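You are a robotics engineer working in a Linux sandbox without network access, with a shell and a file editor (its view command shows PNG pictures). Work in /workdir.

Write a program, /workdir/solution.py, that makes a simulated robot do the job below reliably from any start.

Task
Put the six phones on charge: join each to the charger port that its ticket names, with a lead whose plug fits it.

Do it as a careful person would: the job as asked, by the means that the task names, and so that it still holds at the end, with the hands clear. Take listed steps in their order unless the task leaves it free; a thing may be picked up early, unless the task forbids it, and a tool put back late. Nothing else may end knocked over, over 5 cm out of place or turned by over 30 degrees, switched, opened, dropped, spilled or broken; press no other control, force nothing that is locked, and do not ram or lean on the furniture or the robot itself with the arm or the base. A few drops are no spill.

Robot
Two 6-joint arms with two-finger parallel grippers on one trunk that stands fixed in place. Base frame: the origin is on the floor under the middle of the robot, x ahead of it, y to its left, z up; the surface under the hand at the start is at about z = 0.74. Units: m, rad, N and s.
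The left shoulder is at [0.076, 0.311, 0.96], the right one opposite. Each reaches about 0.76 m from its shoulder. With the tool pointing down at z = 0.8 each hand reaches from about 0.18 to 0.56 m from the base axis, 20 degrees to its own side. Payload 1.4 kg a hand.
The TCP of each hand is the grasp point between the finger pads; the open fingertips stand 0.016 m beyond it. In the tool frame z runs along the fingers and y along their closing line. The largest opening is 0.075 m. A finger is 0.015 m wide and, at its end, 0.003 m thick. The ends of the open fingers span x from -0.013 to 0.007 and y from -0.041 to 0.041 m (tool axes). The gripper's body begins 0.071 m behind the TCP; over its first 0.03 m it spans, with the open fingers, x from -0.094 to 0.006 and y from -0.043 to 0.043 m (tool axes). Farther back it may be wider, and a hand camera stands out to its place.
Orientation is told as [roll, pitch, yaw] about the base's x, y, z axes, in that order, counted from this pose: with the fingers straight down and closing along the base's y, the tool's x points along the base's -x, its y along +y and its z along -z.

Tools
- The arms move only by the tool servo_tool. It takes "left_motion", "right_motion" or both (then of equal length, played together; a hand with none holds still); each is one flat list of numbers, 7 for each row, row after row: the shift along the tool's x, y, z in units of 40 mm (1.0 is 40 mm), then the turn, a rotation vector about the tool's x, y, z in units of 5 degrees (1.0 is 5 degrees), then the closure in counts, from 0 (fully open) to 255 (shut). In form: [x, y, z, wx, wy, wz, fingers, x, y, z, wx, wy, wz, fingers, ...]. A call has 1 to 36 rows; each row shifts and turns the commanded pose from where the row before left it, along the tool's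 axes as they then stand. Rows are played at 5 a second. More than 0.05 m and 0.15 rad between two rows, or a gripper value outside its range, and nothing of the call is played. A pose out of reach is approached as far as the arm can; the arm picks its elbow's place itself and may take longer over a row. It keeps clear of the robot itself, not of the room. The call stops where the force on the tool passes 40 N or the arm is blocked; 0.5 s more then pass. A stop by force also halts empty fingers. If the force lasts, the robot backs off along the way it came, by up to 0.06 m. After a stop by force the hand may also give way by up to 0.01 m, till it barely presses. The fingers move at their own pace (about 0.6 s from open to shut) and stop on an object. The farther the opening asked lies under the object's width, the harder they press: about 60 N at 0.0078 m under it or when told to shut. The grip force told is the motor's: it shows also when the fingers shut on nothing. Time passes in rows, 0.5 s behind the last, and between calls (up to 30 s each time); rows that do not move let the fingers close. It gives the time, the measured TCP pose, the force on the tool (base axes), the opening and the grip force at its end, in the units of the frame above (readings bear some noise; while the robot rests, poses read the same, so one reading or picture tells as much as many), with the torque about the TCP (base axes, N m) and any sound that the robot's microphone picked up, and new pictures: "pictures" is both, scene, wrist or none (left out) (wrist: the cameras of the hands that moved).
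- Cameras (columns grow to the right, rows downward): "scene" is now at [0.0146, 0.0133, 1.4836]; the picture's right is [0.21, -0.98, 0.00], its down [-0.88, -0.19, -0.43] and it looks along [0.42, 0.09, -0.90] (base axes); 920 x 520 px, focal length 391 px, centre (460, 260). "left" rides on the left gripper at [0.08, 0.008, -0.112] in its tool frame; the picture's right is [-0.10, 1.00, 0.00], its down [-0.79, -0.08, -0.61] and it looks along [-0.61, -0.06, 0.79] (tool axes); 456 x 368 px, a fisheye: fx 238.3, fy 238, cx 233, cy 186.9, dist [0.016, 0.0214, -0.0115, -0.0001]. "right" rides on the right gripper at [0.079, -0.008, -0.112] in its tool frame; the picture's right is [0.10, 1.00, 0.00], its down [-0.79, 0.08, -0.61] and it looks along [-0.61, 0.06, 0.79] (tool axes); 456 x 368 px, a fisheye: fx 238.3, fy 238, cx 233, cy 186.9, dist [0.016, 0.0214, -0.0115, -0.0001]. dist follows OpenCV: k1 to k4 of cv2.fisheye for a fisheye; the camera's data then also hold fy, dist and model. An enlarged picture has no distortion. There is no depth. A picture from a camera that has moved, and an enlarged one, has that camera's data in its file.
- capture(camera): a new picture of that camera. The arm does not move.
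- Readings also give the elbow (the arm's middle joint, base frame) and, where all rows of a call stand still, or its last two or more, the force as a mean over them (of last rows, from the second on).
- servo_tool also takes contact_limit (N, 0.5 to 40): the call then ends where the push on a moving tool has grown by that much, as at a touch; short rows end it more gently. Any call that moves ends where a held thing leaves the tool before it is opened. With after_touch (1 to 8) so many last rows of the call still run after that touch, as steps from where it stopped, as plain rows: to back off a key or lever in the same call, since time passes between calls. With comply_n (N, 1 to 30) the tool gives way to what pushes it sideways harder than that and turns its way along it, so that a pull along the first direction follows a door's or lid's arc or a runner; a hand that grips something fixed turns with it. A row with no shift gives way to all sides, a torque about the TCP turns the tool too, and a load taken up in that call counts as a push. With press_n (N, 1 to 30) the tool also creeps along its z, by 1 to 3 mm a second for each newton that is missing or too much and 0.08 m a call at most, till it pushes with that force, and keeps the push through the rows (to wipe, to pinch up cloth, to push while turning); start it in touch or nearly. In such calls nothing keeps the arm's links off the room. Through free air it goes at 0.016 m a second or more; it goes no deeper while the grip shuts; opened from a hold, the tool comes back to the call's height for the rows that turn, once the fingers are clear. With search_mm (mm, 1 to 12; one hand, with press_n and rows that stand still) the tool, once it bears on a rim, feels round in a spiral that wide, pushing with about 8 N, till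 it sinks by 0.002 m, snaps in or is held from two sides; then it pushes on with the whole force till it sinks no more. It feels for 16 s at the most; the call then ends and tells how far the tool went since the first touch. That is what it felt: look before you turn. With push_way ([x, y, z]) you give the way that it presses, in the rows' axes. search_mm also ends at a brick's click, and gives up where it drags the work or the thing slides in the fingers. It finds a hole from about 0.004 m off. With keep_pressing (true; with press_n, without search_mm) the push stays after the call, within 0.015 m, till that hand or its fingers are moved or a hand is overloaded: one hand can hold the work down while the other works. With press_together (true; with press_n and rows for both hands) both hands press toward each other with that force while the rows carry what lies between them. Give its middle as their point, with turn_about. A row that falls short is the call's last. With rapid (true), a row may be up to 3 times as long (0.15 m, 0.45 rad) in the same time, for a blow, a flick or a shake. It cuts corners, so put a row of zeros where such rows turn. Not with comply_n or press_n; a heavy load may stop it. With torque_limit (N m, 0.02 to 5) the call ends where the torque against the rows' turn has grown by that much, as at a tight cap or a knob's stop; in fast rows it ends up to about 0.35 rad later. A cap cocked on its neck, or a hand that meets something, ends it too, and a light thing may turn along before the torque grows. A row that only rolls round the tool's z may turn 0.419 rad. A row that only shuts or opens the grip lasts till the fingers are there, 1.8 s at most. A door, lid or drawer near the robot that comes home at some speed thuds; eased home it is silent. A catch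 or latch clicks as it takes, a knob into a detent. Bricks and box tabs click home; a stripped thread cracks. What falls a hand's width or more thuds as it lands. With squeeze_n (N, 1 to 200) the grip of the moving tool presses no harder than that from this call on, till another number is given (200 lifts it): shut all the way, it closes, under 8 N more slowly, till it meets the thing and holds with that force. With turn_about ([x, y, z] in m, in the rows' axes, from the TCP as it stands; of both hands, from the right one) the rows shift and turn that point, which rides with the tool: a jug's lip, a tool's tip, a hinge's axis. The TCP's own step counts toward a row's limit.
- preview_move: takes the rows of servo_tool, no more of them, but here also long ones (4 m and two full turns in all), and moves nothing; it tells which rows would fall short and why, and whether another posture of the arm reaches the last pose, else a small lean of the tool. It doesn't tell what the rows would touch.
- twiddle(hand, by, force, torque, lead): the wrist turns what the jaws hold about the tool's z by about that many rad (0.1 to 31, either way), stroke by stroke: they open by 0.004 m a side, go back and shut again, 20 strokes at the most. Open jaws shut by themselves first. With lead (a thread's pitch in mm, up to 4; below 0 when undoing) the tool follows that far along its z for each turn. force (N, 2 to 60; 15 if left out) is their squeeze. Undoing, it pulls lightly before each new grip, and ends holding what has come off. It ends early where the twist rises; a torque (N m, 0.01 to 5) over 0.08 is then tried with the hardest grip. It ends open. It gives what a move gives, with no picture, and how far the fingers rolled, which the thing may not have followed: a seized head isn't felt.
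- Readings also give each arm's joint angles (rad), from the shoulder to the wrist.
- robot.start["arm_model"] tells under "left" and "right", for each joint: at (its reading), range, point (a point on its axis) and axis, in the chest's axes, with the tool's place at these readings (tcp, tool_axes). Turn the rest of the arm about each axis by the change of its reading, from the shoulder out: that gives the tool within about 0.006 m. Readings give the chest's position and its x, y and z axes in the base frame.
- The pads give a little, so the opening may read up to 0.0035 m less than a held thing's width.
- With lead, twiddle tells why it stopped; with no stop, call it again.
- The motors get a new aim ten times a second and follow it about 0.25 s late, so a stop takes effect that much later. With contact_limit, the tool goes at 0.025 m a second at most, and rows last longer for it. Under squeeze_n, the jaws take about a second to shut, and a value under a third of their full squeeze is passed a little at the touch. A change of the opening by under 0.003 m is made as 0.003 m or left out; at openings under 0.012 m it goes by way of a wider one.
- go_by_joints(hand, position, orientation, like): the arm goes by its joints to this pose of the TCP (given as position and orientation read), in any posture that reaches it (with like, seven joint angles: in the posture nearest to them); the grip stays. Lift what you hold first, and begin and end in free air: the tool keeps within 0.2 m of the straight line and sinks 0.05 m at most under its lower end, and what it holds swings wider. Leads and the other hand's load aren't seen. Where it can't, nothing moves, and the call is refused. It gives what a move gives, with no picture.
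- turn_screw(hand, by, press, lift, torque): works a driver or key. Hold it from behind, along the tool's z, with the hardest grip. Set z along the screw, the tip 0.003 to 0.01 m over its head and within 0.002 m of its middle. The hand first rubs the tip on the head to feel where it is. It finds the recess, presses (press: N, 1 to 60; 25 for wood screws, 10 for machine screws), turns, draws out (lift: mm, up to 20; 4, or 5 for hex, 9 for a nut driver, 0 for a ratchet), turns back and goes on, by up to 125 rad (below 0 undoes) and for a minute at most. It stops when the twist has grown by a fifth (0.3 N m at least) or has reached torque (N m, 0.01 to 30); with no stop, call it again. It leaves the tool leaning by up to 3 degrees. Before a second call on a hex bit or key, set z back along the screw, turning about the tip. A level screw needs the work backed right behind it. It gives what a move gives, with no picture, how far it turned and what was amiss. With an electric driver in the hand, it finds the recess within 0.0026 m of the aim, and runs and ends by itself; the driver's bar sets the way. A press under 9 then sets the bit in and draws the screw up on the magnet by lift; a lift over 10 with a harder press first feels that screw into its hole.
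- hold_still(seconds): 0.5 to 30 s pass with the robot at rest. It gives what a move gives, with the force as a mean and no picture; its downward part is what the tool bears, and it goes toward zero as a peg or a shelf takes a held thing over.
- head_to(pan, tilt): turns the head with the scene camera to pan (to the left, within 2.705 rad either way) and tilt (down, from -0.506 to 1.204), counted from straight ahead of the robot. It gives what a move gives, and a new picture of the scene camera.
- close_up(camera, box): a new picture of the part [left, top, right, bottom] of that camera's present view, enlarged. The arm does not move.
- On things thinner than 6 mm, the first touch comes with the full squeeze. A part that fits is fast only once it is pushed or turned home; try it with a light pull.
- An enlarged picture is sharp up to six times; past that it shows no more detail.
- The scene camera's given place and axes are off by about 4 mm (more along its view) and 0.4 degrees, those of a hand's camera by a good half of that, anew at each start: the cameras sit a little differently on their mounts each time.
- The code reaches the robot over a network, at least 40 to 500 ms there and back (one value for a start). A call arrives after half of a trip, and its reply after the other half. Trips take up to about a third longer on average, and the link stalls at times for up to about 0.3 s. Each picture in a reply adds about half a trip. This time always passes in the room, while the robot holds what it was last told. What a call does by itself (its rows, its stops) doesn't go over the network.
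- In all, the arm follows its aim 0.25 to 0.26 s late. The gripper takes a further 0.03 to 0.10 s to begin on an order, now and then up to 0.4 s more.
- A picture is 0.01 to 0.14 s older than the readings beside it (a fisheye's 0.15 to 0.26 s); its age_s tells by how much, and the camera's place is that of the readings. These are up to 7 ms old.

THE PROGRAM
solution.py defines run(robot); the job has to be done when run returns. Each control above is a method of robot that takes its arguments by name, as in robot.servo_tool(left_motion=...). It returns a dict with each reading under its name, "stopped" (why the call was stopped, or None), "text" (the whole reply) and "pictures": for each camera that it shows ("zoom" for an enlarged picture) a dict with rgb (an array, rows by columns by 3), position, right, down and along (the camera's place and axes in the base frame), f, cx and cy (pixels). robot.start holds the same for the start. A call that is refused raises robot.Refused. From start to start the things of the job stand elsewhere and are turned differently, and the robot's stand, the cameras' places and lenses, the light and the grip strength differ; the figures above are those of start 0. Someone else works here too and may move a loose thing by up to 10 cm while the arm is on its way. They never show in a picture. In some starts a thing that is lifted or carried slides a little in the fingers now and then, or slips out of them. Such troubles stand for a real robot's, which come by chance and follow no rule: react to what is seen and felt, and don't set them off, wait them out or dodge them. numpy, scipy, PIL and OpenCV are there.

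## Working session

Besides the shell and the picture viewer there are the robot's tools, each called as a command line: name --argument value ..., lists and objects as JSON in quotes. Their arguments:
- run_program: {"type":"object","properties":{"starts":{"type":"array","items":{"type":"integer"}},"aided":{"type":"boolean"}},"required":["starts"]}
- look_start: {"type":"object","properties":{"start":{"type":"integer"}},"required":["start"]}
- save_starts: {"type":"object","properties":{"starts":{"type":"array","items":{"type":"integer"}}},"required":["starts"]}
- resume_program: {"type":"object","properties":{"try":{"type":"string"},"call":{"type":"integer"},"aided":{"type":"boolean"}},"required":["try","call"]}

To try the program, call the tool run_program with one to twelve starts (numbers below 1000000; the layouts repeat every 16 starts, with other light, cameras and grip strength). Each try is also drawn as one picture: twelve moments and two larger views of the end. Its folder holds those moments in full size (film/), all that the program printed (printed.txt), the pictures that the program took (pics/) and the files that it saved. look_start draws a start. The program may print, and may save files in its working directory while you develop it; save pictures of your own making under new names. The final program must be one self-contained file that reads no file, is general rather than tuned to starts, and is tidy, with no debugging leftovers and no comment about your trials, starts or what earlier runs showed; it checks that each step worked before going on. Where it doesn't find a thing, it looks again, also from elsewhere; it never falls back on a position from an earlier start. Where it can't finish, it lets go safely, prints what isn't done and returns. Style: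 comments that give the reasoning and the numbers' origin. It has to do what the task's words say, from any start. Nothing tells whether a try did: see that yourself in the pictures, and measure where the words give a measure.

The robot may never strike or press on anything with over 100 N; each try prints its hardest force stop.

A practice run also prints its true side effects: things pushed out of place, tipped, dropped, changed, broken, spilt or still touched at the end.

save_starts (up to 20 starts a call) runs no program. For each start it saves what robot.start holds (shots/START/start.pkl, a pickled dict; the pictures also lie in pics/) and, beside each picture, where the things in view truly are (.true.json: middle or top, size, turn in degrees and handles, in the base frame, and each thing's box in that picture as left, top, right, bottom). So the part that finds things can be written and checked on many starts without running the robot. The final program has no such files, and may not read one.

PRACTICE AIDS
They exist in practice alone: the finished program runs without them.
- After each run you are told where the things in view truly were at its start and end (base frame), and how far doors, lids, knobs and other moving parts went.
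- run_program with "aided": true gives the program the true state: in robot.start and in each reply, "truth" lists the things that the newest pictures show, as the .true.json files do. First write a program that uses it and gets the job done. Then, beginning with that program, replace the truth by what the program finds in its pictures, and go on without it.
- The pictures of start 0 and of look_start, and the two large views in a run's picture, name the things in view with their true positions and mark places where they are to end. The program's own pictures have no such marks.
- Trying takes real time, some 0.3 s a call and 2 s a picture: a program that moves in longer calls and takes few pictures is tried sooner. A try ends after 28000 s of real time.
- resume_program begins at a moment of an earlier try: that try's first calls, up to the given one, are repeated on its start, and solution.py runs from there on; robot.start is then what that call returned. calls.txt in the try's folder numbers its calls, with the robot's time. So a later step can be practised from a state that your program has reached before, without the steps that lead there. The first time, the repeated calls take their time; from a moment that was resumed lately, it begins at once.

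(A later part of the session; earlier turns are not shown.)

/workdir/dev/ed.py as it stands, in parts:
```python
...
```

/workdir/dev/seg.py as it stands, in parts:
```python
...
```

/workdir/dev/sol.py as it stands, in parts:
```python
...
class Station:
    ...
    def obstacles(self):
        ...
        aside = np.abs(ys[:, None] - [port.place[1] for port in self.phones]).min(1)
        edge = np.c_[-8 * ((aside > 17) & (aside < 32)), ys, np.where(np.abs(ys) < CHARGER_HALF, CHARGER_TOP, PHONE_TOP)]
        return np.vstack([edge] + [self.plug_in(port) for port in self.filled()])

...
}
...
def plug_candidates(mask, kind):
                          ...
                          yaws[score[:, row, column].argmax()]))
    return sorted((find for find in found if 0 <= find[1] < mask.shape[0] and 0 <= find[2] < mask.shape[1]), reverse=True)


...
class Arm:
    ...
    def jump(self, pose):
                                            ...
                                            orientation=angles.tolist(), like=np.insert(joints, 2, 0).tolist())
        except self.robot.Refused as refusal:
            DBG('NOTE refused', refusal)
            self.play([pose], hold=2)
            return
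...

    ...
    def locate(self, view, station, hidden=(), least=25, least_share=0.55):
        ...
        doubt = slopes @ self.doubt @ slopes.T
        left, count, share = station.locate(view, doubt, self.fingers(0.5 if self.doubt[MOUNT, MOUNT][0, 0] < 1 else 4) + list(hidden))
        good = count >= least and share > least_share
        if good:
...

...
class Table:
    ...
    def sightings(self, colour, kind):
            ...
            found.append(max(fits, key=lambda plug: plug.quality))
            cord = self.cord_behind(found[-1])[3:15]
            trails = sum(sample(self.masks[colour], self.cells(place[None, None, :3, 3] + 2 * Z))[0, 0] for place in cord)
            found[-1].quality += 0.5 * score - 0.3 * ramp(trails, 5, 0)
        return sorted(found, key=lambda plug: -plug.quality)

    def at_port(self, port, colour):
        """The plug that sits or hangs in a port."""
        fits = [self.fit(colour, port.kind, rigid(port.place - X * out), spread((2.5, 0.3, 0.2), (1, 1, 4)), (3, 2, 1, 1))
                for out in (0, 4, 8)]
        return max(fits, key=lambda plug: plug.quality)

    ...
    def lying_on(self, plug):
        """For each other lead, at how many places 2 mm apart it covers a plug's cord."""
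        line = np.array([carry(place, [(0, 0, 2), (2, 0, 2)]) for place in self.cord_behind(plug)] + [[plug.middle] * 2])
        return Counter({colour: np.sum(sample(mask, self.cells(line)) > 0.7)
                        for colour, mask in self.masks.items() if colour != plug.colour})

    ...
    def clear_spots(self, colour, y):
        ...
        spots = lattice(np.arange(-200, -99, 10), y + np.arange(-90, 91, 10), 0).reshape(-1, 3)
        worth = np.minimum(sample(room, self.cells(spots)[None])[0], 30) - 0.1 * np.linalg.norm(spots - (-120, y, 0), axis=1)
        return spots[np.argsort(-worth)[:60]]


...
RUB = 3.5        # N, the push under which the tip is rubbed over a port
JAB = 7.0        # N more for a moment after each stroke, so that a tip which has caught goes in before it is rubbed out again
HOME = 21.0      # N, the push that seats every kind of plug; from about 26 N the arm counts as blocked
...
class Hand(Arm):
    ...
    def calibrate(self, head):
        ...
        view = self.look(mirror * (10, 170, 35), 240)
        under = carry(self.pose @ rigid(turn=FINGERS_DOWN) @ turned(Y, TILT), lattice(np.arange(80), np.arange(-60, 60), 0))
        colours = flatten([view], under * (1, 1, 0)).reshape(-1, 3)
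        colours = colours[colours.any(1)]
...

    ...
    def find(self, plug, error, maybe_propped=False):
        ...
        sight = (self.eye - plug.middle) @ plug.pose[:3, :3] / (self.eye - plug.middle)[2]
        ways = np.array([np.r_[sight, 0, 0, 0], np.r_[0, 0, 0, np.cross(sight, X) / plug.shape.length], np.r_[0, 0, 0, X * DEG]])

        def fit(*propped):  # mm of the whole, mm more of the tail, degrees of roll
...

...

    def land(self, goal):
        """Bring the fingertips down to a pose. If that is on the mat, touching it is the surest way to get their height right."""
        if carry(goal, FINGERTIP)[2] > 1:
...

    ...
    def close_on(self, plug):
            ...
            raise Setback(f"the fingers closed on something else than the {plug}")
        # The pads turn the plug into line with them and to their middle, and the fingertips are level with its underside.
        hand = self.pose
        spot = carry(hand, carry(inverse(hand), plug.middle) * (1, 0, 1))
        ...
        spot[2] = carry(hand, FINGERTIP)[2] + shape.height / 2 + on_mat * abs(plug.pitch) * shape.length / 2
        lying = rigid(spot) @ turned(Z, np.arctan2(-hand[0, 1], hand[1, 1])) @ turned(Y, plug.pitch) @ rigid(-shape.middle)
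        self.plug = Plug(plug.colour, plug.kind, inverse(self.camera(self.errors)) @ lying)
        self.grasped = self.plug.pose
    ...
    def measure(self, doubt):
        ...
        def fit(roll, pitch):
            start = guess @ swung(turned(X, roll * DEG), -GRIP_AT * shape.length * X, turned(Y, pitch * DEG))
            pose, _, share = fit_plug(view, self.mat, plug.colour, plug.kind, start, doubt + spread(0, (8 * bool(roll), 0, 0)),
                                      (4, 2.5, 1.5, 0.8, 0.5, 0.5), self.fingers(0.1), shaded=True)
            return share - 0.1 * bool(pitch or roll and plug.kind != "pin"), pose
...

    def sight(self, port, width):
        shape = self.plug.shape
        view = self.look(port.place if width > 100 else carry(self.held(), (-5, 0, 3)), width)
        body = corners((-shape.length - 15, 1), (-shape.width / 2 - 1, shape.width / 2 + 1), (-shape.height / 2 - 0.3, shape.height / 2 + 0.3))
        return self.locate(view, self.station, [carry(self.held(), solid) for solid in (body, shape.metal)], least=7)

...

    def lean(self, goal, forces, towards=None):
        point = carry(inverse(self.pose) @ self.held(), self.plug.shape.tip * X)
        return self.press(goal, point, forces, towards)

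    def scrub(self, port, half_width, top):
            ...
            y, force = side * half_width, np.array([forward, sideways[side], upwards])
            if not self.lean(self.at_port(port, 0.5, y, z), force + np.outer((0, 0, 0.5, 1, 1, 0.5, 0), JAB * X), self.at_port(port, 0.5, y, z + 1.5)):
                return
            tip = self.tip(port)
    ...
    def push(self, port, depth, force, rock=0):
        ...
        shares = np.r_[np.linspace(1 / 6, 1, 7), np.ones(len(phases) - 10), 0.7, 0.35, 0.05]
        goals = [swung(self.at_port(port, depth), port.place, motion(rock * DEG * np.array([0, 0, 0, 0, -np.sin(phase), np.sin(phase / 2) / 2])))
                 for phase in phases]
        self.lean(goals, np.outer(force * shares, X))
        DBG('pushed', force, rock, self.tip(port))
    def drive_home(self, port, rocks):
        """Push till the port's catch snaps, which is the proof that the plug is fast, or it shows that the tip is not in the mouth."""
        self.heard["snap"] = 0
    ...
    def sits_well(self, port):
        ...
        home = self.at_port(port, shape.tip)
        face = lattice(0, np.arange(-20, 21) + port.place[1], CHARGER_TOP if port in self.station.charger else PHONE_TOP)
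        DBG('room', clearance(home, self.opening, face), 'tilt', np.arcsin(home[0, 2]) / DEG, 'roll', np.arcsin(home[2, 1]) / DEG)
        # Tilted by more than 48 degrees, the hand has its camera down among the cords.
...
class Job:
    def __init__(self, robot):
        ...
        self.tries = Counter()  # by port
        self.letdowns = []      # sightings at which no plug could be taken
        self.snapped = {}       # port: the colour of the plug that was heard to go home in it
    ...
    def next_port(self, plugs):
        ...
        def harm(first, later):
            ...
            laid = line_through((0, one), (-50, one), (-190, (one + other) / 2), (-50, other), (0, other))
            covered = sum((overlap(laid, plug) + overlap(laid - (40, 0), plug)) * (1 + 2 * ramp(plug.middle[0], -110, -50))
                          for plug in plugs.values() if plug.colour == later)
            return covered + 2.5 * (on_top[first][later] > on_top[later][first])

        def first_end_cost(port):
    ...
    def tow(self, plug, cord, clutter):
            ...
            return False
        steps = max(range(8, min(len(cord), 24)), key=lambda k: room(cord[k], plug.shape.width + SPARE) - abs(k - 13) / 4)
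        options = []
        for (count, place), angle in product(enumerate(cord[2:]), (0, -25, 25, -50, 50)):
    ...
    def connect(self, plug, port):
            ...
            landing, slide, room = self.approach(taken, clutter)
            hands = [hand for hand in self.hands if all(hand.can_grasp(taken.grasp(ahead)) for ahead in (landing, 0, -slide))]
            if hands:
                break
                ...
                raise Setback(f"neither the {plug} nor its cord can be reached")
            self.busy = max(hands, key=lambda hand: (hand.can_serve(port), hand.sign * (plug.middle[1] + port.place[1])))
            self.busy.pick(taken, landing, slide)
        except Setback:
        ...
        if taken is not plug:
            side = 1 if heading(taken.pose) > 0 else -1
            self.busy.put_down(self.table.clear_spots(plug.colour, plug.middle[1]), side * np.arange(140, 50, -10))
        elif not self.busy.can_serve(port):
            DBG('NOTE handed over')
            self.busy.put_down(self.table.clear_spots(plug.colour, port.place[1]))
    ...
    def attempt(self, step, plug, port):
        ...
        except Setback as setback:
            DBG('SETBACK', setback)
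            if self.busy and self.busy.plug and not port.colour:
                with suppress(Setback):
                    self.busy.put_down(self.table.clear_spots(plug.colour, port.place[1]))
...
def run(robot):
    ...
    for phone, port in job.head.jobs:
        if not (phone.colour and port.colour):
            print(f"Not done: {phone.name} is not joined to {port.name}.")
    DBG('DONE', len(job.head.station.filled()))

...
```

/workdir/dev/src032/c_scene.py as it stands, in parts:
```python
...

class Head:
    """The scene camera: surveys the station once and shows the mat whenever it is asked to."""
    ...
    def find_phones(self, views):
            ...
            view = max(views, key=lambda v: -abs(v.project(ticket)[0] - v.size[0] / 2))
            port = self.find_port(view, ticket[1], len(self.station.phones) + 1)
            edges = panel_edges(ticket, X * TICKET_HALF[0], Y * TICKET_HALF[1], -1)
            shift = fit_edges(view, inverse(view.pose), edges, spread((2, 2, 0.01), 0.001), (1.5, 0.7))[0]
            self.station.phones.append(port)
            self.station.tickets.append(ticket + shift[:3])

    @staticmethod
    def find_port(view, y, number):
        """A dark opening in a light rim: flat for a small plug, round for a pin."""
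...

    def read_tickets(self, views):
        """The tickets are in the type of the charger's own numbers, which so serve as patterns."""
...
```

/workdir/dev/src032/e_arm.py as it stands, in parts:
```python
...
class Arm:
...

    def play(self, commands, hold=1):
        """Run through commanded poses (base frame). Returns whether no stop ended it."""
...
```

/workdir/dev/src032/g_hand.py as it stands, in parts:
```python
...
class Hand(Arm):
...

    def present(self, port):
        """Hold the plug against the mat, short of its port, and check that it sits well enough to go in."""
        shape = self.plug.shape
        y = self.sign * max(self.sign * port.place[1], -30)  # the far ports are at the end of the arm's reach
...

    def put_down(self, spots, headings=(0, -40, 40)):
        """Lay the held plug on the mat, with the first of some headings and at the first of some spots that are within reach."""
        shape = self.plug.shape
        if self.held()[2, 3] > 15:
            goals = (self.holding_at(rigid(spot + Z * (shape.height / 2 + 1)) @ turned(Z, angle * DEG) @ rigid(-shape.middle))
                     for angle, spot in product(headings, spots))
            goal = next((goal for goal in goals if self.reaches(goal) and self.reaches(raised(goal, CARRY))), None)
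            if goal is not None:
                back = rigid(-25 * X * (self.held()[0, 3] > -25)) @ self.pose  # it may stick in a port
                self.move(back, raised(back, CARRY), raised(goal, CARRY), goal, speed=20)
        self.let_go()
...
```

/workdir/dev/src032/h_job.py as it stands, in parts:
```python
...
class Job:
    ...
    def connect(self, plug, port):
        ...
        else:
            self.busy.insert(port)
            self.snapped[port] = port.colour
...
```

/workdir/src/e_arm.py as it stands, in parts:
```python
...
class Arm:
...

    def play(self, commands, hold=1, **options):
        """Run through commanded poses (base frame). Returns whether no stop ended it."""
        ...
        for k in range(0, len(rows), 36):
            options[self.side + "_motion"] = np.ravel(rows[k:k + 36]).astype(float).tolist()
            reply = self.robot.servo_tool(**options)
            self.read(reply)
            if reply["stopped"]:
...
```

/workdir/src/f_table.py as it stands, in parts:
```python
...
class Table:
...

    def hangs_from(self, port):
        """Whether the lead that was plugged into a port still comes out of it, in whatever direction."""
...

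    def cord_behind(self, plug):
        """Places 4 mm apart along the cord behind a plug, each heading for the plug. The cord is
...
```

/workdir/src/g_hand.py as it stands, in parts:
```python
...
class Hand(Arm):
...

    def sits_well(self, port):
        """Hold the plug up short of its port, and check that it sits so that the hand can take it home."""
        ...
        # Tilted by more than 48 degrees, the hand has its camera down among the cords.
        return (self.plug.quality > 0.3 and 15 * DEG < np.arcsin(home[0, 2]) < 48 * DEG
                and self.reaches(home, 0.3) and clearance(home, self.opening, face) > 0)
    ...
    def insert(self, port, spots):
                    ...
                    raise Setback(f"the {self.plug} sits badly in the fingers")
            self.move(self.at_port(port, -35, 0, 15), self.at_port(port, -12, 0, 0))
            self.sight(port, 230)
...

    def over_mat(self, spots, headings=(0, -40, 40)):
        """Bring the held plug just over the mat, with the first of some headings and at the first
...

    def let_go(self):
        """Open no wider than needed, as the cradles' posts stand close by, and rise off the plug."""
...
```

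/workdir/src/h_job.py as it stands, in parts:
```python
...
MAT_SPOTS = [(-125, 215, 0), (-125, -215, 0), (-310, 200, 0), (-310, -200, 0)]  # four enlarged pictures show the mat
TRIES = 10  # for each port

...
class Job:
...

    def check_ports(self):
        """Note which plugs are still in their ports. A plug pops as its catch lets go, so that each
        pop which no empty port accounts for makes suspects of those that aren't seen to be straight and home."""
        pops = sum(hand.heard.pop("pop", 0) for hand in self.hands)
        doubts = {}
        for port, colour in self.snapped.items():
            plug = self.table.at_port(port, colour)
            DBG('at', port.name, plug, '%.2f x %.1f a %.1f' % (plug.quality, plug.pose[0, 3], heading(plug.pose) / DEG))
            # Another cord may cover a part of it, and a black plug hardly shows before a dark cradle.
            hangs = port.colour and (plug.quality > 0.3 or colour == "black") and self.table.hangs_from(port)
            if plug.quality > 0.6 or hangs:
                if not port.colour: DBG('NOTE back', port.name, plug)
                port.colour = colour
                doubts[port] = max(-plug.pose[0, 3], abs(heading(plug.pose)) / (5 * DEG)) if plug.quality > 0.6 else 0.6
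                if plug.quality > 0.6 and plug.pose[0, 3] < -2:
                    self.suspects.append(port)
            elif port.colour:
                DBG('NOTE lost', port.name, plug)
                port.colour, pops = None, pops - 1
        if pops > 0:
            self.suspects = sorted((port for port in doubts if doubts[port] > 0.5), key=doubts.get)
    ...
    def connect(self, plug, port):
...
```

```bash
cd /workdir && python3 - <<'E'
import sys; sys.path.insert(0,'dev')
import rec
for run,side in (('033_start25','right'),):
    log=rec.load('runs/'+run)
    for n in range(62,70):
        name,kw,r=log[n]
        if name=='servo_tool': print(n,{k:v for k,v in kw.items() if 'motion' not in k},r[side+'_grip_width'],r[side+'_grasp_force'],r[side+'_force'])
E
python3 dev/seg.py 033s14 0 640 'MOVE|ontop|heard|NOTE' | grep -v "heard snap" | awk '/ontop/{o=$0;next}{print} /teal|black/{if(o)print o; o=""}' | cut -c1-130 | tail -32; python3 dev/plans.py 2 033s14:446,478,576,634
```

```text
63 {} 0.0147 57.8 [0.1, 0.6, 1.9]
64 {'squeeze_n': 6} 0.0153 9.9 [0.4, 0.2, 2.1]
65 {} 0.0153 9.4 [0.1, 0.2, 3.6]
66 {} 0.0153 10.1 [-2.9, -1.8, 4.0]
67 {'squeeze_n': 200} 0.0147 58.4 [-1.6, -1.6, 4.7]
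68 {} 0.0147 57.9 [-2.2, -2.1, 4.0]
[47] MOVE white small plug [-124. -44.] 2 phone 4 from the left ['l', 'r'] q1.48 land 0 slide 0 room 7
[62] NOTE tamp
[85] MOVE white wide plug [-128. -2.] 2 charger port 1 ['l', 'r'] q1.48 land -27 slide 17 room 7
[126] MOVE white small plug [-115. -141.] -42 phone 4 from the left ['l', 'r'] q1.47 land 0 slide 1 room 7
[165] MOVE pink small plug [-58. -20.] -20 phone 3 from the left ['l', 'r'] q1.50 land 0 slide 0 room 7
[202] MOVE pink wide plug [-39. 22.] -46 charger port 6 ['l'] q1.50 land 0 slide 0 room 7
[234] MOVE teal small plug [-132. 143.] -38 phone 1 from the left ['l'] q1.48 land 0 slide 0 room 7
[234] ontop {'black': {'teal': 6}, 'teal': {'black': 2}}
[271] MOVE teal wide plug [-106. 183.] -61 charger port 2 ['l'] q1.49 land 0 slide 0 room 7
[271] ontop {'black': {'teal': 7}}
[305] MOVE yellow wide plug [-116. -298.] 37 charger port 5 ['r'] q1.49 land 0 slide 0 room 7
[338] MOVE yellow small plug [ -84. -320.] -40 phone 5 from the left ['r'] q1.50 land 0 slide 0 room 7
[375] MOVE brown pin plug [ -89. -212.] 2 phone 6 from the left ['r'] q1.50 land 6 slide 0 room 7
[410] MOVE brown wide plug [ -92. -170.] -1 charger port 3 ['r'] q1.50 land -6 slide 5 room 7
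[446] MOVE black wide plug [-118. 288.] 65 charger port 4 ['l'] q1.44 land 0 slide 0 room -0
[446] ontop {'black': {'teal': 2}}
[446] NOTE tow left [-129. 264.] [-46. -39.]
[453] NOTE tow grip 2.8
[462] MOVE black pin plug [-116. 243.] 49 phone 2 from the left ['l'] q1.12 land -3 slide 40 room -2
[462] ontop {'black': {'teal': 9}}
[462] NOTE tow right [-207. 119.] [-20. -48.]
[469] NOTE tow grip 2.8
[478] MOVE black pin plug [-152. 209.] 56 phone 2 from the left ['l'] q1.32 land -3 slide 9 room -2
[478] ontop {'black': {'teal': 5}}
[539] NOTE tamp
[576] MOVE black wide plug [-67. 301.] 56 charger port 4 ['l'] q1.46 land 0 slide 0 room 7
[576] ontop {'black': {'teal': 7}}
[634] NOTE lost phone 2 from the left black pin plug
[634] MOVE black pin plug [-57. 147.] 33 phone 2 from the left ['l'] q0.77 land -9 slide 43 room -1
[634] ontop {'black': {'teal': 10}}
[634] NOTE tow left [-110. 143.] [-29. 43.]
```

View /workdir/v/a.png

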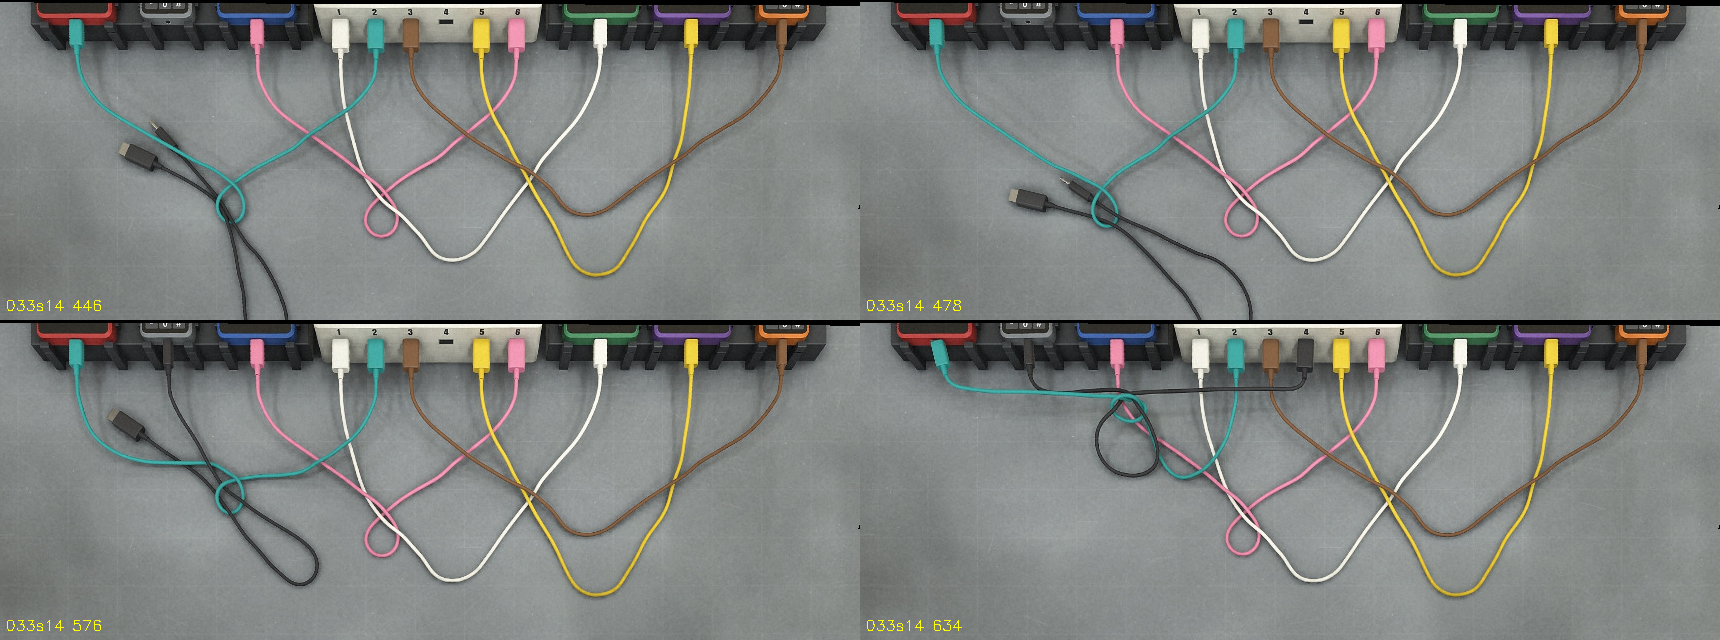

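```bash
cd /workdir && last(){ ls runs/$1/ov/*plan* | tail -1 | sed 's/.*ov.0*//; s/a_plan.jpg//'; }; python3 dev/plans.py 2 033s19:47,$(last 033_start19) 029s8:45,$(last 029_start8) 029s10:45,$(last 029_start10); for r in 033s19 029s8 029s10; do python3 dev/seg.py $r 0 999 MOVE | awk '{printf "%s %s, ",$3,$4}'; echo; done
```

```text
white wide, white small, white wide, pink small, pink wide, pink small, brown wide, brown pin, black pin, black wide, teal small, teal wide, yellow small, yellow wide, 
pink wide, pink small, white small, white wide, brown pin, brown wide, black pin, black wide, teal small, teal wide, yellow wide, yellow small, 
pink small, pink wide, yellow wide, yellow small, brown pin, brown wide, white wide, white small, black wide, black pin, teal small, teal wide, 
```

View /workdir/v/a.png

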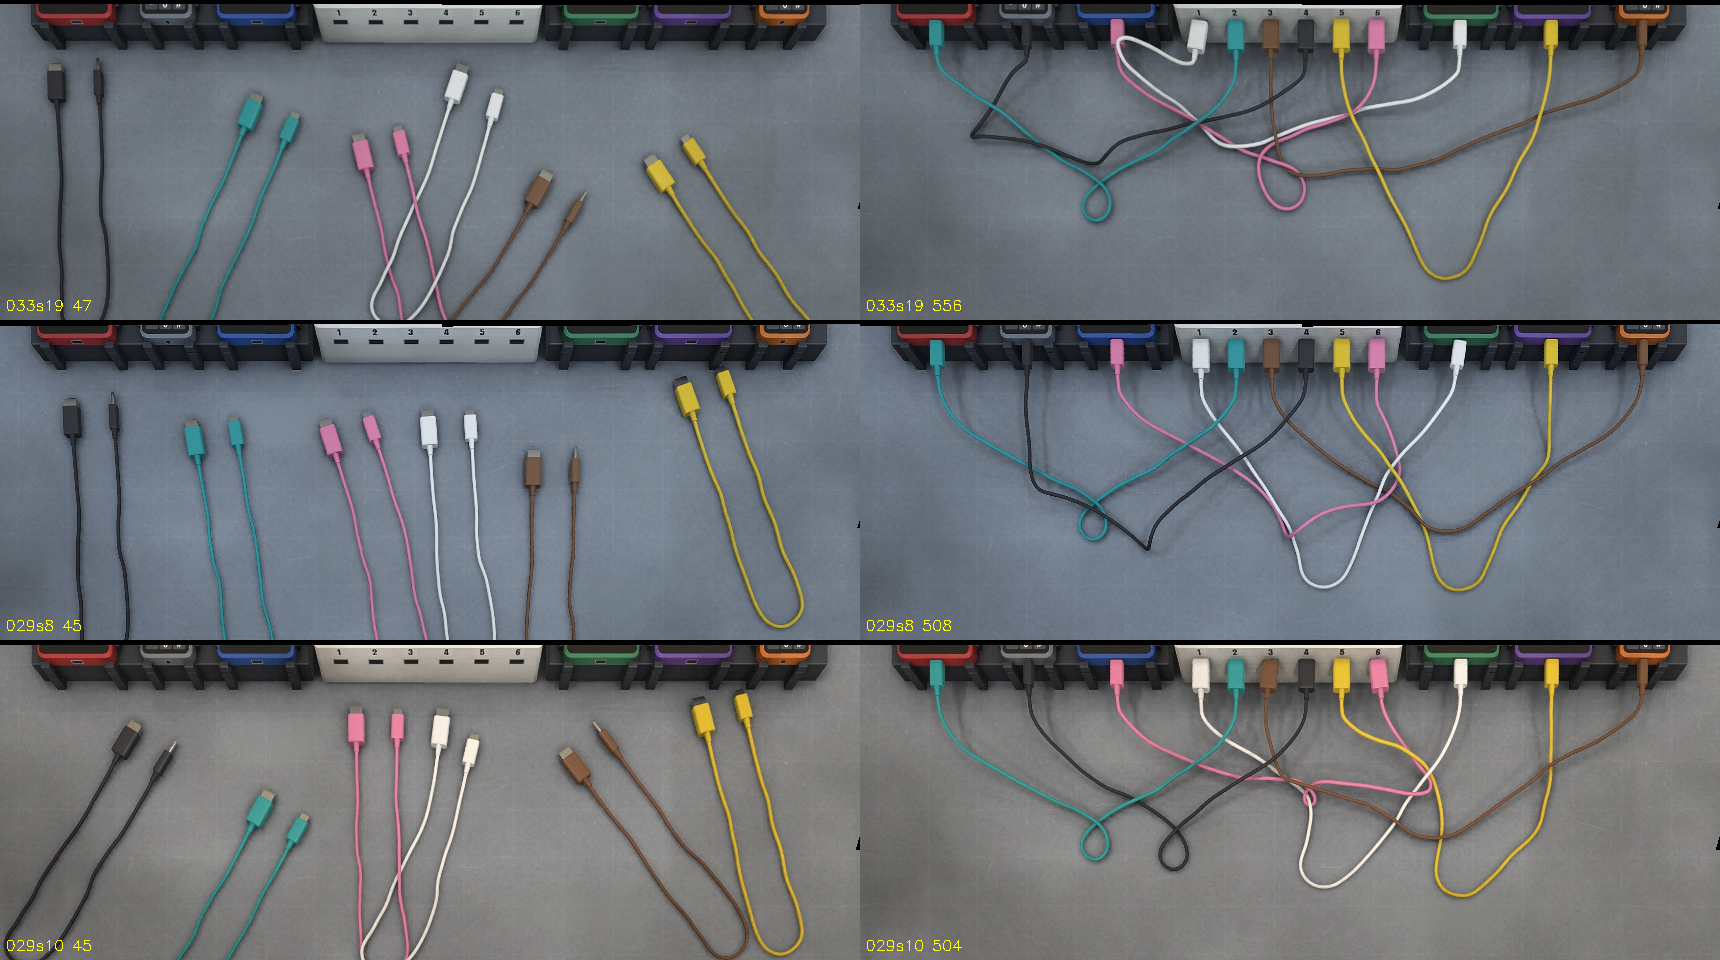

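```bash
cd /workdir && grep -h -B0 "NOTE lost\|NOTE back\|heard.*pop" runs/02[89]*/log.txt runs/03[23]*/log.txt /dev/null | cut -c1-70 | tr '\n' ';'; cat > dev/t26.py <<'E'
"""Score of an empty opening at every look of recorded runs."""
import sys,re; sys.path.insert(0,'dev')
import sol, rec, numpy as np, pickle
from sol import *
sol.DBG=lambda *a:None
def score(views,port):
    step=0.25; hw,hh=OPENING[port.kind]
    def grid(m): return lattice(0,np.arange(-hw-m,hw+m+.01,step),np.arange(-hh-m,hh+m+.01,step))
    near=np.abs(grid(2.4)[...,1:])
    gap=np.linalg.norm(near,axis=2)-hw if port.kind=='pin' else (near-(hw,hh)).max(2)
    t=ndimage.gaussian_filter((gap>0)*(0.4+0.6*((gap<0.7)|(port.kind=='wide'))),1.6)
    return best_match(flatten(views,port.place+grid(3.9)).min(2),t)[0]
out=[]
for run in sys.argv[1:]:
    R=rec.Replay(run); job=Job(R)
    for h in job.hands: h.park()
    job.head.survey(); st=job.head.station; ports=st.charger+st.phones
    ev=[]; cur=None
    for l in open(run+'/log.txt'):
        m=re.match(r'\[(\d+)\] (.*)',l)
        if not m: continue
        if m[2].startswith('MOVE'): cur=next(p for p in ports if p.name in m[2])
        if m[2].startswith('RESULT') and m[2].endswith('True'): ev.append((int(m[1]),cur))
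    ns=[n for n,(name,kw,r) in enumerate(R.log) if name=='close_up' and kw['camera']=='scene' and n>7]
    for k in range(0,len(ns)-3,4):
        views=[View(rec.unpack(R.log[n][2])['pictures']['zoom'],job.head.correction) for n in ns[k:k+4]]
        for p in ports: out.append((run[5:],ns[k+3],p.name,p.kind,any(n<ns[k] and q is p for n,q in ev),score(views,p)))
pickle.dump(out,open('dev/o26.pkl','wb'))
for kind in SHAPES:
    for f in (False,True):
        s=np.array([o[5] for o in out if o[3]==kind and o[4]==f]); print(kind,'filled' if f else 'empty',len(s),np.percentile(s,[0,1,5,50,95,99,100]).round(2))
E
python3 dev/t26.py runs/029* runs/033* runs/032_start1[34]
```

```text
[210] heard pop;--;[770] heard pop;--;[871] heard pop;--;[1250] heard pop;--;[1415] heard pop;--;[651] heard pop;--;[540] heard pop;--;[647] heard pop;--;[655] NOTE lost charger port 4 black wide plug;--;[634] NOTE lost phone 2 from the left black pin plug;wide empty 621 [0.98 0.98 0.98 0.99 0.99 0.99 0.99]
wide filled 693 [-0.34 -0.33 -0.31  0.59  0.63  0.66  0.99]
small empty 385 [0.65 0.71 0.73 0.81 0.89 0.91 0.92]
small filled 491 [-0.04 -0.03 -0.03 -0.    0.23  0.25  0.26]
pin empty 247 [0.66 0.66 0.68 0.73 0.8  0.81 0.81]
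pin filled 191 [-0.01 -0.01  0.01  0.06  0.11  0.15  0.19]
```

```bash
cd /workdir && python3 - <<'E'
import sys; sys.path.insert(0,'dev')
from ed import edit
edit('c_scene.py',
("class Head:",'''def find_opening(views, y, kind, slack):
    """How well (up to 1) and at which y the station's face shows an empty port: a dark opening in a light rim."""
    step = 0.2
    near = lattice(0, np.arange(-8, 8.1, step), np.arange(-4, 4.1, step))
    face = lattice(0, y + np.arange(-8 - slack, 8.1 + slack, step), PORT_HEIGHT + np.arange(-6, 6.1, step))
    if kind == "pin":
        gap = np.linalg.norm(near, axis=2) - OPENING[kind][0]
    else:
        gap = (np.abs(near[..., 1:]) - OPENING[kind]).max(2)
    light = (gap > 0) * np.where((gap < 0.7) | (kind == "wide"), 1, 0.4)  # the charger is white all round
    score, (row, _) = best_match(flatten(views, face).min(2), ndimage.gaussian_filter(light, 2))
    return score, face[0, 0, 1] + row * step


class Head:'''),
("""            port = self.find_port(view, ticket[1], len(self.station.phones) + 1)
""","""            _, y, kind = max((*find_opening([view], ticket[1], kind, 5), kind) for kind in ("small", "pin"))
"""),
("            self.station.phones.append(port)\n","""            self.station.phones.append(Port(f"phone {len(self.station.phones) + 1} from the left", kind, y))\n"""),
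(("    @staticmethod\n    def find_port(","    def read_tickets"),""))
edit('f_table.py',
(("    def hangs_from(self, port):","    def cord_behind"),
'''    def gapes(self, port):
        """Whether a port is plainly empty. The limits lie midway between what empty and filled ports score."""
        return find_opening(self.views, port.place[1], port.kind, 1.5)[0] > (0.82 if port.kind == "wide" else 0.45)

'''))
edit('h_job.py',
(("    def check_ports(self):","        if pops > 0:"),
'''    def check_ports(self):
        """Note which plugs are still in their ports. A plug pops as its catch lets go, so that each
        pop which no empty port accounts for makes suspects of those that aren't seen to be straight and home."""
        pops = sum(hand.heard.pop("pop", 0) for hand in self.hands)
        doubts = {}
        for port, colour in self.snapped.items():
            plug = self.table.at_port(port, colour)
            DBG('at', port.name, plug, '%.2f x %.1f a %.1f' % (plug.quality, plug.pose[0, 3], heading(plug.pose) / DEG))
            if self.table.gapes(port):
                if port.colour: DBG('NOTE lost', port.name, plug)
                port.colour, pops = None, pops - bool(port.colour)
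            elif plug.quality > 0.6:
                if not port.colour: DBG('NOTE back', port.name, plug)
                port.colour = colour
                doubts[port] = max(-plug.pose[0, 3], abs(heading(plug.pose)) / (5 * DEG))
                if plug.pose[0, 3] < -2:
                    self.suspects.append(port)
            else:  # another cord may cover it, and a black plug hardly shows before a dark cradle
                doubts[port] = 0.6
'''),
("self.busy.insert(port, self.table.clear_spots(plug.colour, port.place[1]))","self.busy.insert(port)"))
edit('g_hand.py',
(("    def sits_well(self, port):","        shape = "),'''    def present(self, port):
        """Hold the plug up short of its port, and check that it sits so that the hand can take it home."""
'''),
(("        return (self.plug.quality > 0.3","            self.move(self.at_port(port, -35"),
'''        if not (self.plug.quality > 0.3 and 15 * DEG < np.arcsin(home[0, 2]) < 48 * DEG
                and self.reaches(home, 0.3) and clearance(home, self.opening, face) > 0):
            raise Setback(f"the {self.plug} sits badly in the fingers")

    def insert(self, port):
        """Plug in what the fingers hold."""
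        for attempt, top in enumerate(np.array([0, 1.3, -0.5, 2.5]) + {"wide": 0.5, "small": 0.7, "pin": 1.5}[port.kind]):
            self.present(port)
'''),
(("    def over_mat(self","    def let_go"),
'''    def put_down(self, spots, headings=(0, -40, 40)):
        """Lay the held plug on the mat, with the first of some headings and at the first of some spots that are within reach."""
        goals = (grasp_pose(rigid(spot + 2 * Z) @ turned(Z, angle * DEG)) for angle, spot in product(headings, spots))
        goal = next(filter(self.can_grasp, goals), None)
        if goal is not None and self.held()[2, 3] > 15:
            back = rigid(-25 * X * (self.held()[0, 3] > -25)) @ self.pose  # it may stick in a port
            self.move(back, raised(back, CARRY), raised(goal, CARRY), goal, speed=20)
        self.let_go()

'''))
edit('e_arm.py',
("def play(self, commands, hold=1, **options):","def play(self, commands, hold=1):"),
("""            options[self.side + "_motion"] = np.ravel(rows[k:k + 36]).astype(float).tolist()
            reply = self.robot.servo_tool(**options)
""","""            motion_rows = np.ravel(rows[k:k + 36]).astype(float).tolist()
            reply = self.robot.servo_tool(**{self.side + "_motion": motion_rows})
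"""))
s=open('dev/t26.py').read()
s=s.replace("score(views,p)))","find_opening(views,p.place[1],p.kind,1.5)[0]))").replace("    ev=[]; cur=None","    print(' '.join('%s%.1f'%(p.kind[0],p.place[1]) for p in st.phones),min(find_opening([View(rec.unpack(R.log[n][2])['pictures']['zoom'],job.head.correction) for n in (5,6,7)],p.place[1],p.kind,5)[0]-find_opening([View(rec.unpack(R.log[n][2])['pictures']['zoom'],job.head.correction) for n in (5,6,7)],p.place[1],{'pin':'small','small':'pin'}[p.kind],5)[0] for p in st.phones))\n    ev=[]; cur=None")
open('dev/t26.py','w').write(s)
E
python3 dev/build.py; python3 dev/t26.py runs/029* runs/033* runs/032_start1[34]
```

```text
s340.1 p252.1 s166.0 s-166.0 s-254.0 p-342.1 0.2776143
s339.9 p252.0 s166.0 s-166.0 s-254.1 p-342.3 0.24731365
s340.2 p252.1 s166.0 s-165.8 s-253.8 p-341.8 0.30298537
s340.1 p252.1 s166.1 s-165.8 s-253.8 p-341.9 0.30898318
s340.0 p252.0 s166.0 s-166.0 s-254.0 p-342.0 0.24495098
s340.2 p252.2 s166.0 s-166.0 s-253.8 p-341.8 0.24569643
s340.5 p252.1 s166.2 s-165.8 s-253.8 p-341.7 0.24255082
s340.2 p252.1 s166.1 s-165.8 s-253.8 p-341.8 0.30198032
s340.2 p252.2 s166.1 s-165.8 s-253.8 p-341.7 0.31668642
s340.0 p252.0 s166.0 s-166.0 s-254.0 p-342.1 0.29116297
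s340.0 p252.0 s166.0 s-166.0 s-254.0 p-342.1 0.25159878
s340.2 p252.2 s166.0 s-166.0 s-253.8 p-341.8 0.26657265
wide empty 621 [0.98 0.98 0.98 0.99 0.99 0.99 0.99]
wide filled 693 [-0.34 -0.33 -0.32  0.62  0.71  0.74  0.99]
small empty 385 [0.63 0.66 0.68 0.75 0.84 0.86 0.86]
small filled 491 [-0.04 -0.04 -0.04 -0.02  0.26  0.28  0.28]
pin empty 247 [0.56 0.57 0.58 0.73 0.82 0.83 0.83]
pin filled 191 [-0.01 -0.    0.01  0.05  0.08  0.1   0.13]
```

```bash
cd /workdir && python3 - <<'E'
import sys; sys.path.insert(0,'dev')
from ed import edit
edit('f_table.py',('(0.82 if port.kind == "wide" else 0.45)','(0.86 if port.kind == "wide" else 0.42)'))
edit('h_job.py',("TRIES = 10  #","TRIES = 14  #"),("tries in (5, 8))","tries in (5, 8, 11))"))
edit('a_geom.py',("HEADER\n",'''The head camera finds the charger and the phones, reads the tickets, and after every step shows where
the leads lie. A hand takes a plug off the mat, sees with its own camera how the plug sits and where
the port is, rubs the tip over the port till it catches, and pushes till the catch is heard to snap.
A step that fails leaves the hand empty and parked, and the next look at the table decides what follows.

Lengths are in mm and angles in rad, unless said otherwise. Poses are 4 x 4 matrices. The station frame
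has its origin on the mat under the middle of the charger's face, x into the charger, y to the left, z up.
'''))
E
cat > dev/final.py <<'E'
"""Build the final solution.py: the sources without their development lines."""
import glob,re,ast,sys
src=''.join(open(f).read() for f in sorted(glob.glob('/workdir/src/?_*.py')))
lines=[l for l in src.split('\n') if not re.search(r'\b(DBG|SHOW)\(',l)]
out='\n'.join(lines).rstrip('\n')+'\n'
tree=ast.parse(out)
open(sys.argv[1] if len(sys.argv)>1 else '/workdir/dev/final_out.py','w').write(out)
for k,l in enumerate(lines):
    if len(l)>120: print('long',k+1,len(l),l.strip()[:60])
loads={n.id for n in ast.walk(tree) if isinstance(n,ast.Name) and isinstance(n.ctx,ast.Load)}|{n.attr for n in ast.walk(tree) if isinstance(n,ast.Attribute) and isinstance(n.ctx,ast.Load)}
for n in ast.walk(tree):
    if isinstance(n,(ast.FunctionDef,ast.ClassDef)) and n.name not in loads and not n.name.startswith('__') and n.name!='run': print('unused def',n.name)
    if isinstance(n,ast.alias) and (n.asname or n.name) not in loads: print('unused import',n.name)
    if isinstance(n,ast.Attribute) and isinstance(n.ctx,ast.Store) and n.attr not in loads: print('unused attr',n.attr)
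    if isinstance(n,ast.Name) and isinstance(n.ctx,ast.Store) and n.id not in loads and n.id!='_': print('unused name',n.id,n.lineno)
    if isinstance(n,ast.ExceptHandler) and n.name and not any(isinstance(m,ast.Name) and m.id==n.name for m in ast.walk(n)): print('unused exception',n.name,n.lineno)
    if isinstance(n,ast.FunctionDef):
        used={m.id for m in ast.walk(n) if isinstance(m,ast.Name) and isinstance(m.ctx,ast.Load)}
        for v in {m.id for m in ast.walk(n) if isinstance(m,ast.Name) and isinstance(m.ctx,ast.Store)}|{a.arg for a in n.args.args}:
            if v not in used and v not in('_','self'): print('unused local',n.name,v)
print(len(lines),'lines')
E
python3 dev/final.py
```

```text
long 240 121 edge = np.c_[-8 * ((aside > 17) & (aside < 32)), ys, np.wher
long 597 122 return sorted((find for find in found if 0 <= find[1] < mask
long 850 135 left, count, share = station.locate(view, doubt, self.finger
long 1014 122 trails = sum(sample(self.masks[colour], self.cells(place[Non
long 1020 122 fits = [self.fit(colour, port.kind, rigid(port.place - X * o
long 1045 121 line = np.array([carry(place, [(0, 0, 2), (2, 0, 2)]) for pl
long 1064 125 worth = np.minimum(sample(room, self.cells(spots)[None])[0],
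long 1077 126 JAB = 7.0        # N more for a moment after each stroke, so
long 1133 124 under = carry(self.pose @ rigid(turn=FINGERS_DOWN) @ turned(
long 1158 129 ways = np.array([np.r_[sight, 0, 0, 0], np.r_[0, 0, 0, np.cr
long 1176 130 """Bring the fingertips down to a pose. If that is on the ma
long 1218 122 # The pads turn the plug into line with them and to their mi
long 1223 123 lying = rigid(spot) @ turned(Z, np.arctan2(-hand[0, 1], hand
long 1264 127 pose, _, share = fit_plug(view, self.mat, plug.colour, plug.
long 1284 143 body = corners((-shape.length - 15, 1), (-shape.width / 2 - 
long 1302 151 if not self.lean(self.at_port(port, 0.5, y, z), force + np.o
long 1318 145 goals = [swung(self.at_port(port, depth), port.place, motion
long 1323 135 """Push till the port's catch snaps, which is the proof that
long 1348 121 face = lattice(0, np.arange(-20, 21) + port.place[1], CHARGE
long 1356 122 for attempt, top in enumerate(np.array([0, 1.3, -0.5, 2.5]) 
long 1376 129 """Lay the held plug on the mat, with the first of some head
long 1491 123 covered = sum((overlap(laid, plug) + overlap(laid - (40, 0),
long 1553 122 steps = max(range(8, min(len(cord), 24)), key=lambda k: room
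long 1576 126 hands = [hand for hand in self.hands if all(hand.can_grasp(t
long 1586 121 self.busy = max(hands, key=lambda hand: (hand.can_serve(port
unused exception refusal 807
unused exception setback 1611
1654 lines
```

```bash
cd /workdir && cp dev/sol.py dev/sol033b.py && python3 - <<'E'
import sys; sys.path.insert(0,'dev')
from ed import edit
edit('b_station.py',
("""        edge = np.c_[-8 * ((aside > 17) & (aside < 32)), ys, np.where(np.abs(ys) < CHARGER_HALF, CHARGER_TOP, PHONE_TOP)]
""","""        tops = np.where(np.abs(ys) < CHARGER_HALF, CHARGER_TOP, PHONE_TOP)
        edge = np.c_[-8 * ((aside > 17) & (aside < 32)), ys, tops]
"""))
edit('d_plugs.py',
("""    return sorted((find for find in found if 0 <= find[1] < mask.shape[0] and 0 <= find[2] < mask.shape[1]), reverse=True)
""","""    inside = [find for find in found if 0 <= find[1] < mask.shape[0] and 0 <= find[2] < mask.shape[1]]
    return sorted(inside, reverse=True)
"""))
edit('e_arm.py',
("""        left, count, share = station.locate(view, doubt, self.fingers(0.5 if self.doubt[MOUNT, MOUNT][0, 0] < 1 else 4) + list(hidden))
""","""        spare = 0.5 if self.doubt[MOUNT, MOUNT][0, 0] < 1 else 4  # wider till the camera's mount is known
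        left, count, share = station.locate(view, doubt, self.fingers(spare) + list(hidden))
"""),
("""        except self.robot.Refused as refusal:
            DBG('NOTE refused', refusal)
""","""        except self.robot.Refused:
            DBG('NOTE refused')
"""))
edit('f_table.py',
("""            cord = self.cord_behind(found[-1])[3:15]
            trails = sum(sample(self.masks[colour], self.cells(place[None, None, :3, 3] + 2 * Z))[0, 0] for place in cord)
""","""            cord = [self.cells(place[:3, 3] + 2 * Z) for place in self.cord_behind(found[-1])[3:15]]
            trails = sum(sample(self.masks[colour], cell[None, None])[0, 0] for cell in cord)  # a plug has a cord
"""),
("""        fits = [self.fit(colour, port.kind, rigid(port.place - X * out), spread((2.5, 0.3, 0.2), (1, 1, 4)), (3, 2, 1, 1))
                for out in (0, 4, 8)]
""","""        doubt = spread((2.5, 0.3, 0.2), (1, 1, 4))
        fits = [self.fit(colour, port.kind, rigid(port.place - X * out), doubt, (3, 2, 1, 1)) for out in (0, 4, 8)]
"""),
("""        line = np.array([carry(place, [(0, 0, 2), (2, 0, 2)]) for place in self.cord_behind(plug)] + [[plug.middle] * 2])
        return Counter({colour: np.sum(sample(mask, self.cells(line)) > 0.7)
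""","""        line = [carry(place, [(0, 0, 2), (2, 0, 2)]) for place in self.cord_behind(plug)] + [[plug.middle] * 2]
        return Counter({colour: np.sum(sample(mask, self.cells(np.array(line))) > 0.7)
"""),
("""        worth = np.minimum(sample(room, self.cells(spots)[None])[0], 30) - 0.1 * np.linalg.norm(spots - (-120, y, 0), axis=1)
""","""        way = np.linalg.norm(spots - (-120, y, 0), axis=1)
        worth = np.minimum(sample(room, self.cells(spots)[None])[0], 30) - 0.1 * way
"""))
edit('g_hand.py',
("JAB = 7.0        # N more for a moment after each stroke, so that a tip which has caught goes in before it is rubbed out again",
 "JAB = 7.0        # N more after each stroke, so that a tip which has caught goes in before it is rubbed out again"),
("""        under = carry(self.pose @ rigid(turn=FINGERS_DOWN) @ turned(Y, TILT), lattice(np.arange(80), np.arange(-60, 60), 0))
""","""        level = self.pose @ rigid(turn=FINGERS_DOWN) @ turned(Y, TILT)
        under = carry(level, lattice(np.arange(80), np.arange(-60, 60), 0))
"""),
("""        ways = np.array([np.r_[sight, 0, 0, 0], np.r_[0, 0, 0, np.cross(sight, X) / plug.shape.length], np.r_[0, 0, 0, X * DEG]])
""","""        ways = block_diag([sight], [np.cross(sight, X) / plug.shape.length, X * DEG])
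"""),
('''        """Bring the fingertips down to a pose. If that is on the mat, touching it is the surest way to get their height right."""''',
 '''        """Bring the fingertips down. Where they are to be on the mat, touching it gets their height right."""'''),
("""        # The pads turn the plug into line with them and to their middle, and the fingertips are level with its underside.
""","""        # The pads centre the plug and turn it into line with them; the fingertips are level with its underside.
"""),
("""        lying = rigid(spot) @ turned(Z, np.arctan2(-hand[0, 1], hand[1, 1])) @ turned(Y, plug.pitch) @ rigid(-shape.middle)
""","""        yaw = np.arctan2(-hand[0, 1], hand[1, 1])
        lying = rigid(spot) @ turned(Z, yaw) @ turned(Y, plug.pitch) @ rigid(-shape.middle)
"""),
("""            pose, _, share = fit_plug(view, self.mat, plug.colour, plug.kind, start, doubt + spread(0, (8 * bool(roll), 0, 0)),
""","""            wider = doubt + spread(0, (8 * bool(roll), 0, 0))
            pose, _, share = fit_plug(view, self.mat, plug.colour, plug.kind, start, wider,
"""),
("""    def sight(self, port, width):
""","""    def sight(self, port, width):
        \"\"\"Take the bearings at a port, from what shows past the held plug. Returns whether the station is in place.\"\"\"
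"""),
("""        body = corners((-shape.length - 15, 1), (-shape.width / 2 - 1, shape.width / 2 + 1), (-shape.height / 2 - 0.3, shape.height / 2 + 0.3))
""","""        both = np.array([-1, 1])
        body = corners((-shape.length - 15, 1), both * (shape.width / 2 + 1), both * (shape.height / 2 + 0.3))
"""),
("""    def lean(self, goal, forces, towards=None):
""","""    def lean(self, goal, forces, towards=None):
        \"\"\"Press with the held plug's tip.\"\"\"
"""),
("""            if not self.lean(self.at_port(port, 0.5, y, z), force + np.outer((0, 0, 0.5, 1, 1, 0.5, 0), JAB * X), self.at_port(port, 0.5, y, z + 1.5)):
""","""            forces = force + np.outer((0, 0, 0.5, 1, 1, 0.5, 0), JAB * X)
            if not self.lean(self.at_port(port, 0.5, y, z), forces, self.at_port(port, 0.5, y, z + 1.5)):
"""),
("""        goals = [swung(self.at_port(port, depth), port.place, motion(rock * DEG * np.array([0, 0, 0, 0, -np.sin(phase), np.sin(phase / 2) / 2])))
                 for phase in phases]
""","""        turns = rock * DEG * (np.outer(-np.sin(phases), Y) + np.outer(np.sin(phases / 2) / 2, Z))
        goals = [swung(self.at_port(port, depth), port.place, motion(np.r_[0, 0, 0, turn])) for turn in turns]
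"""),
('''        """Push till the port's catch snaps, which is the proof that the plug is fast, or it shows that the tip is not in the mouth."""''',
 '''        """Push till the port's catch snaps, which is the proof that the plug is fast, or till it
        shows that the tip is not in the mouth. Returns whether it snapped."""'''),
("""        face = lattice(0, np.arange(-20, 21) + port.place[1], CHARGER_TOP if port in self.station.charger else PHONE_TOP)
""","""        top = CHARGER_TOP if port in self.station.charger else PHONE_TOP
        face = lattice(0, np.arange(-20, 21) + port.place[1], top)
"""),
('''        """Plug in what the fingers hold."""
        for attempt, top in enumerate(np.array([0, 1.3, -0.5, 2.5]) + {"wide": 0.5, "small": 0.7, "pin": 1.5}[port.kind]):
''','''        """Plug in what the fingers hold. The arm bends under the push, so that a tip in the mouth is read
        a little above it; each further attempt rubs a wider band, and up to another height."""
        usual = {"wide": 0.5, "small": 0.7, "pin": 1.5}[port.kind]
        for attempt, top in enumerate(usual + np.array([0, 1.3, -0.5, 2.5])):
'''),
('''        """Lay the held plug on the mat, with the first of some headings and at the first of some spots that are within reach."""''',
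 '''        """Lay the held plug on the mat, with the first heading and at the first spot that are within reach."""'''))
edit('h_job.py',
("""            covered = sum((overlap(laid, plug) + overlap(laid - (40, 0), plug)) * (1 + 2 * ramp(plug.middle[0], -110, -50))
                          for plug in plugs.values() if plug.colour == later)
""","""            covered = sum((overlap(laid, plug) + overlap(laid - (40, 0), plug))
                          * (1 + 2 * ramp(plug.middle[0], -110, -50))
                          for plug in plugs.values() if plug.colour == later)
"""),
("""        steps = max(range(8, min(len(cord), 24)), key=lambda k: room(cord[k], plug.shape.width + SPARE) - abs(k - 13) / 4)
""","""        steps = max(range(8, min(len(cord), 24)),  # about 5 cm, in the cord's steps of 4 mm
                    key=lambda k: room(cord[k], plug.shape.width + SPARE) - abs(k - 13) / 4)
"""),
("""            hands = [hand for hand in self.hands if all(hand.can_grasp(taken.grasp(ahead)) for ahead in (landing, 0, -slide))]
""","""            hands = [hand for hand in self.hands
                     if all(hand.can_grasp(taken.grasp(ahead)) for ahead in (landing, 0, -slide))]
"""),
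("""            self.busy = max(hands, key=lambda hand: (hand.can_serve(port), hand.sign * (plug.middle[1] + port.place[1])))
""","""            side = plug.middle[1] + port.place[1]
            self.busy = max(hands, key=lambda hand: (hand.can_serve(port), hand.sign * side))
"""),
("""            side = 1 if heading(taken.pose) > 0 else -1
            self.busy.put_down(self.table.clear_spots(plug.colour, plug.middle[1]), side * np.arange(140, 50, -10))
        elif not self.busy.can_serve(port):
""","""            headings = np.copysign(np.arange(140, 50, -10), heading(taken.pose))  # turned as far as the wrist goes
            self.busy.put_down(self.table.clear_spots(plug.colour, plug.middle[1]), headings)
        elif not self.busy.can_serve(port):  # it is laid out for the other hand
"""),
("""            DBG('SETBACK', setback)
""","""            DBG('SETBACK', setback)
            self.reasons[port] = setback
"""),
("""        self.letdowns = [] ""","""        self.reasons = {}       # port: what last went wrong with it
        self.letdowns = [] """),
("""        if not (phone.colour and port.colour):
            print(f"Not done: {phone.name} is not joined to {port.name}.")
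""","""        reasons = [str(job.reasons.get(end, "no plug was found")) for end in (phone, port) if not end.colour]
        if reasons:
            print(f"Not done: {phone.name} is not joined to {port.name} ({'; '.join(reasons)}).")
"""))
E
python3 dev/final.py; python3 dev/build.py; sed -n '/def calibrate/,/def can_grasp/p' dev/final_out.py | tail -14
```

```text
1676 lines
                    and sees_station((-130, 60, 60), 35, 170)):
                break
        else:
            raise Setback(f"the {self.side} hand's camera does not find the station")
        # The mat is what is grey under the hand; leads cover a good part of it.
        view = self.look(mirror * (10, 170, 35), 240)
        level = self.pose @ rigid(turn=FINGERS_DOWN) @ turned(Y, TILT)
        under = carry(level, lattice(np.arange(80), np.arange(-60, 60), 0))
        colours = flatten([view], under * (1, 1, 0)).reshape(-1, 3)
        colours = colours[colours.any(1)]
        tint = np.abs(colours @ OPPONENTS) / colours.mean(1)
        self.mat = np.median(colours[tint <= max(0.2, np.percentile(tint, 20))], axis=0)

    def can_grasp(self, tool):
```

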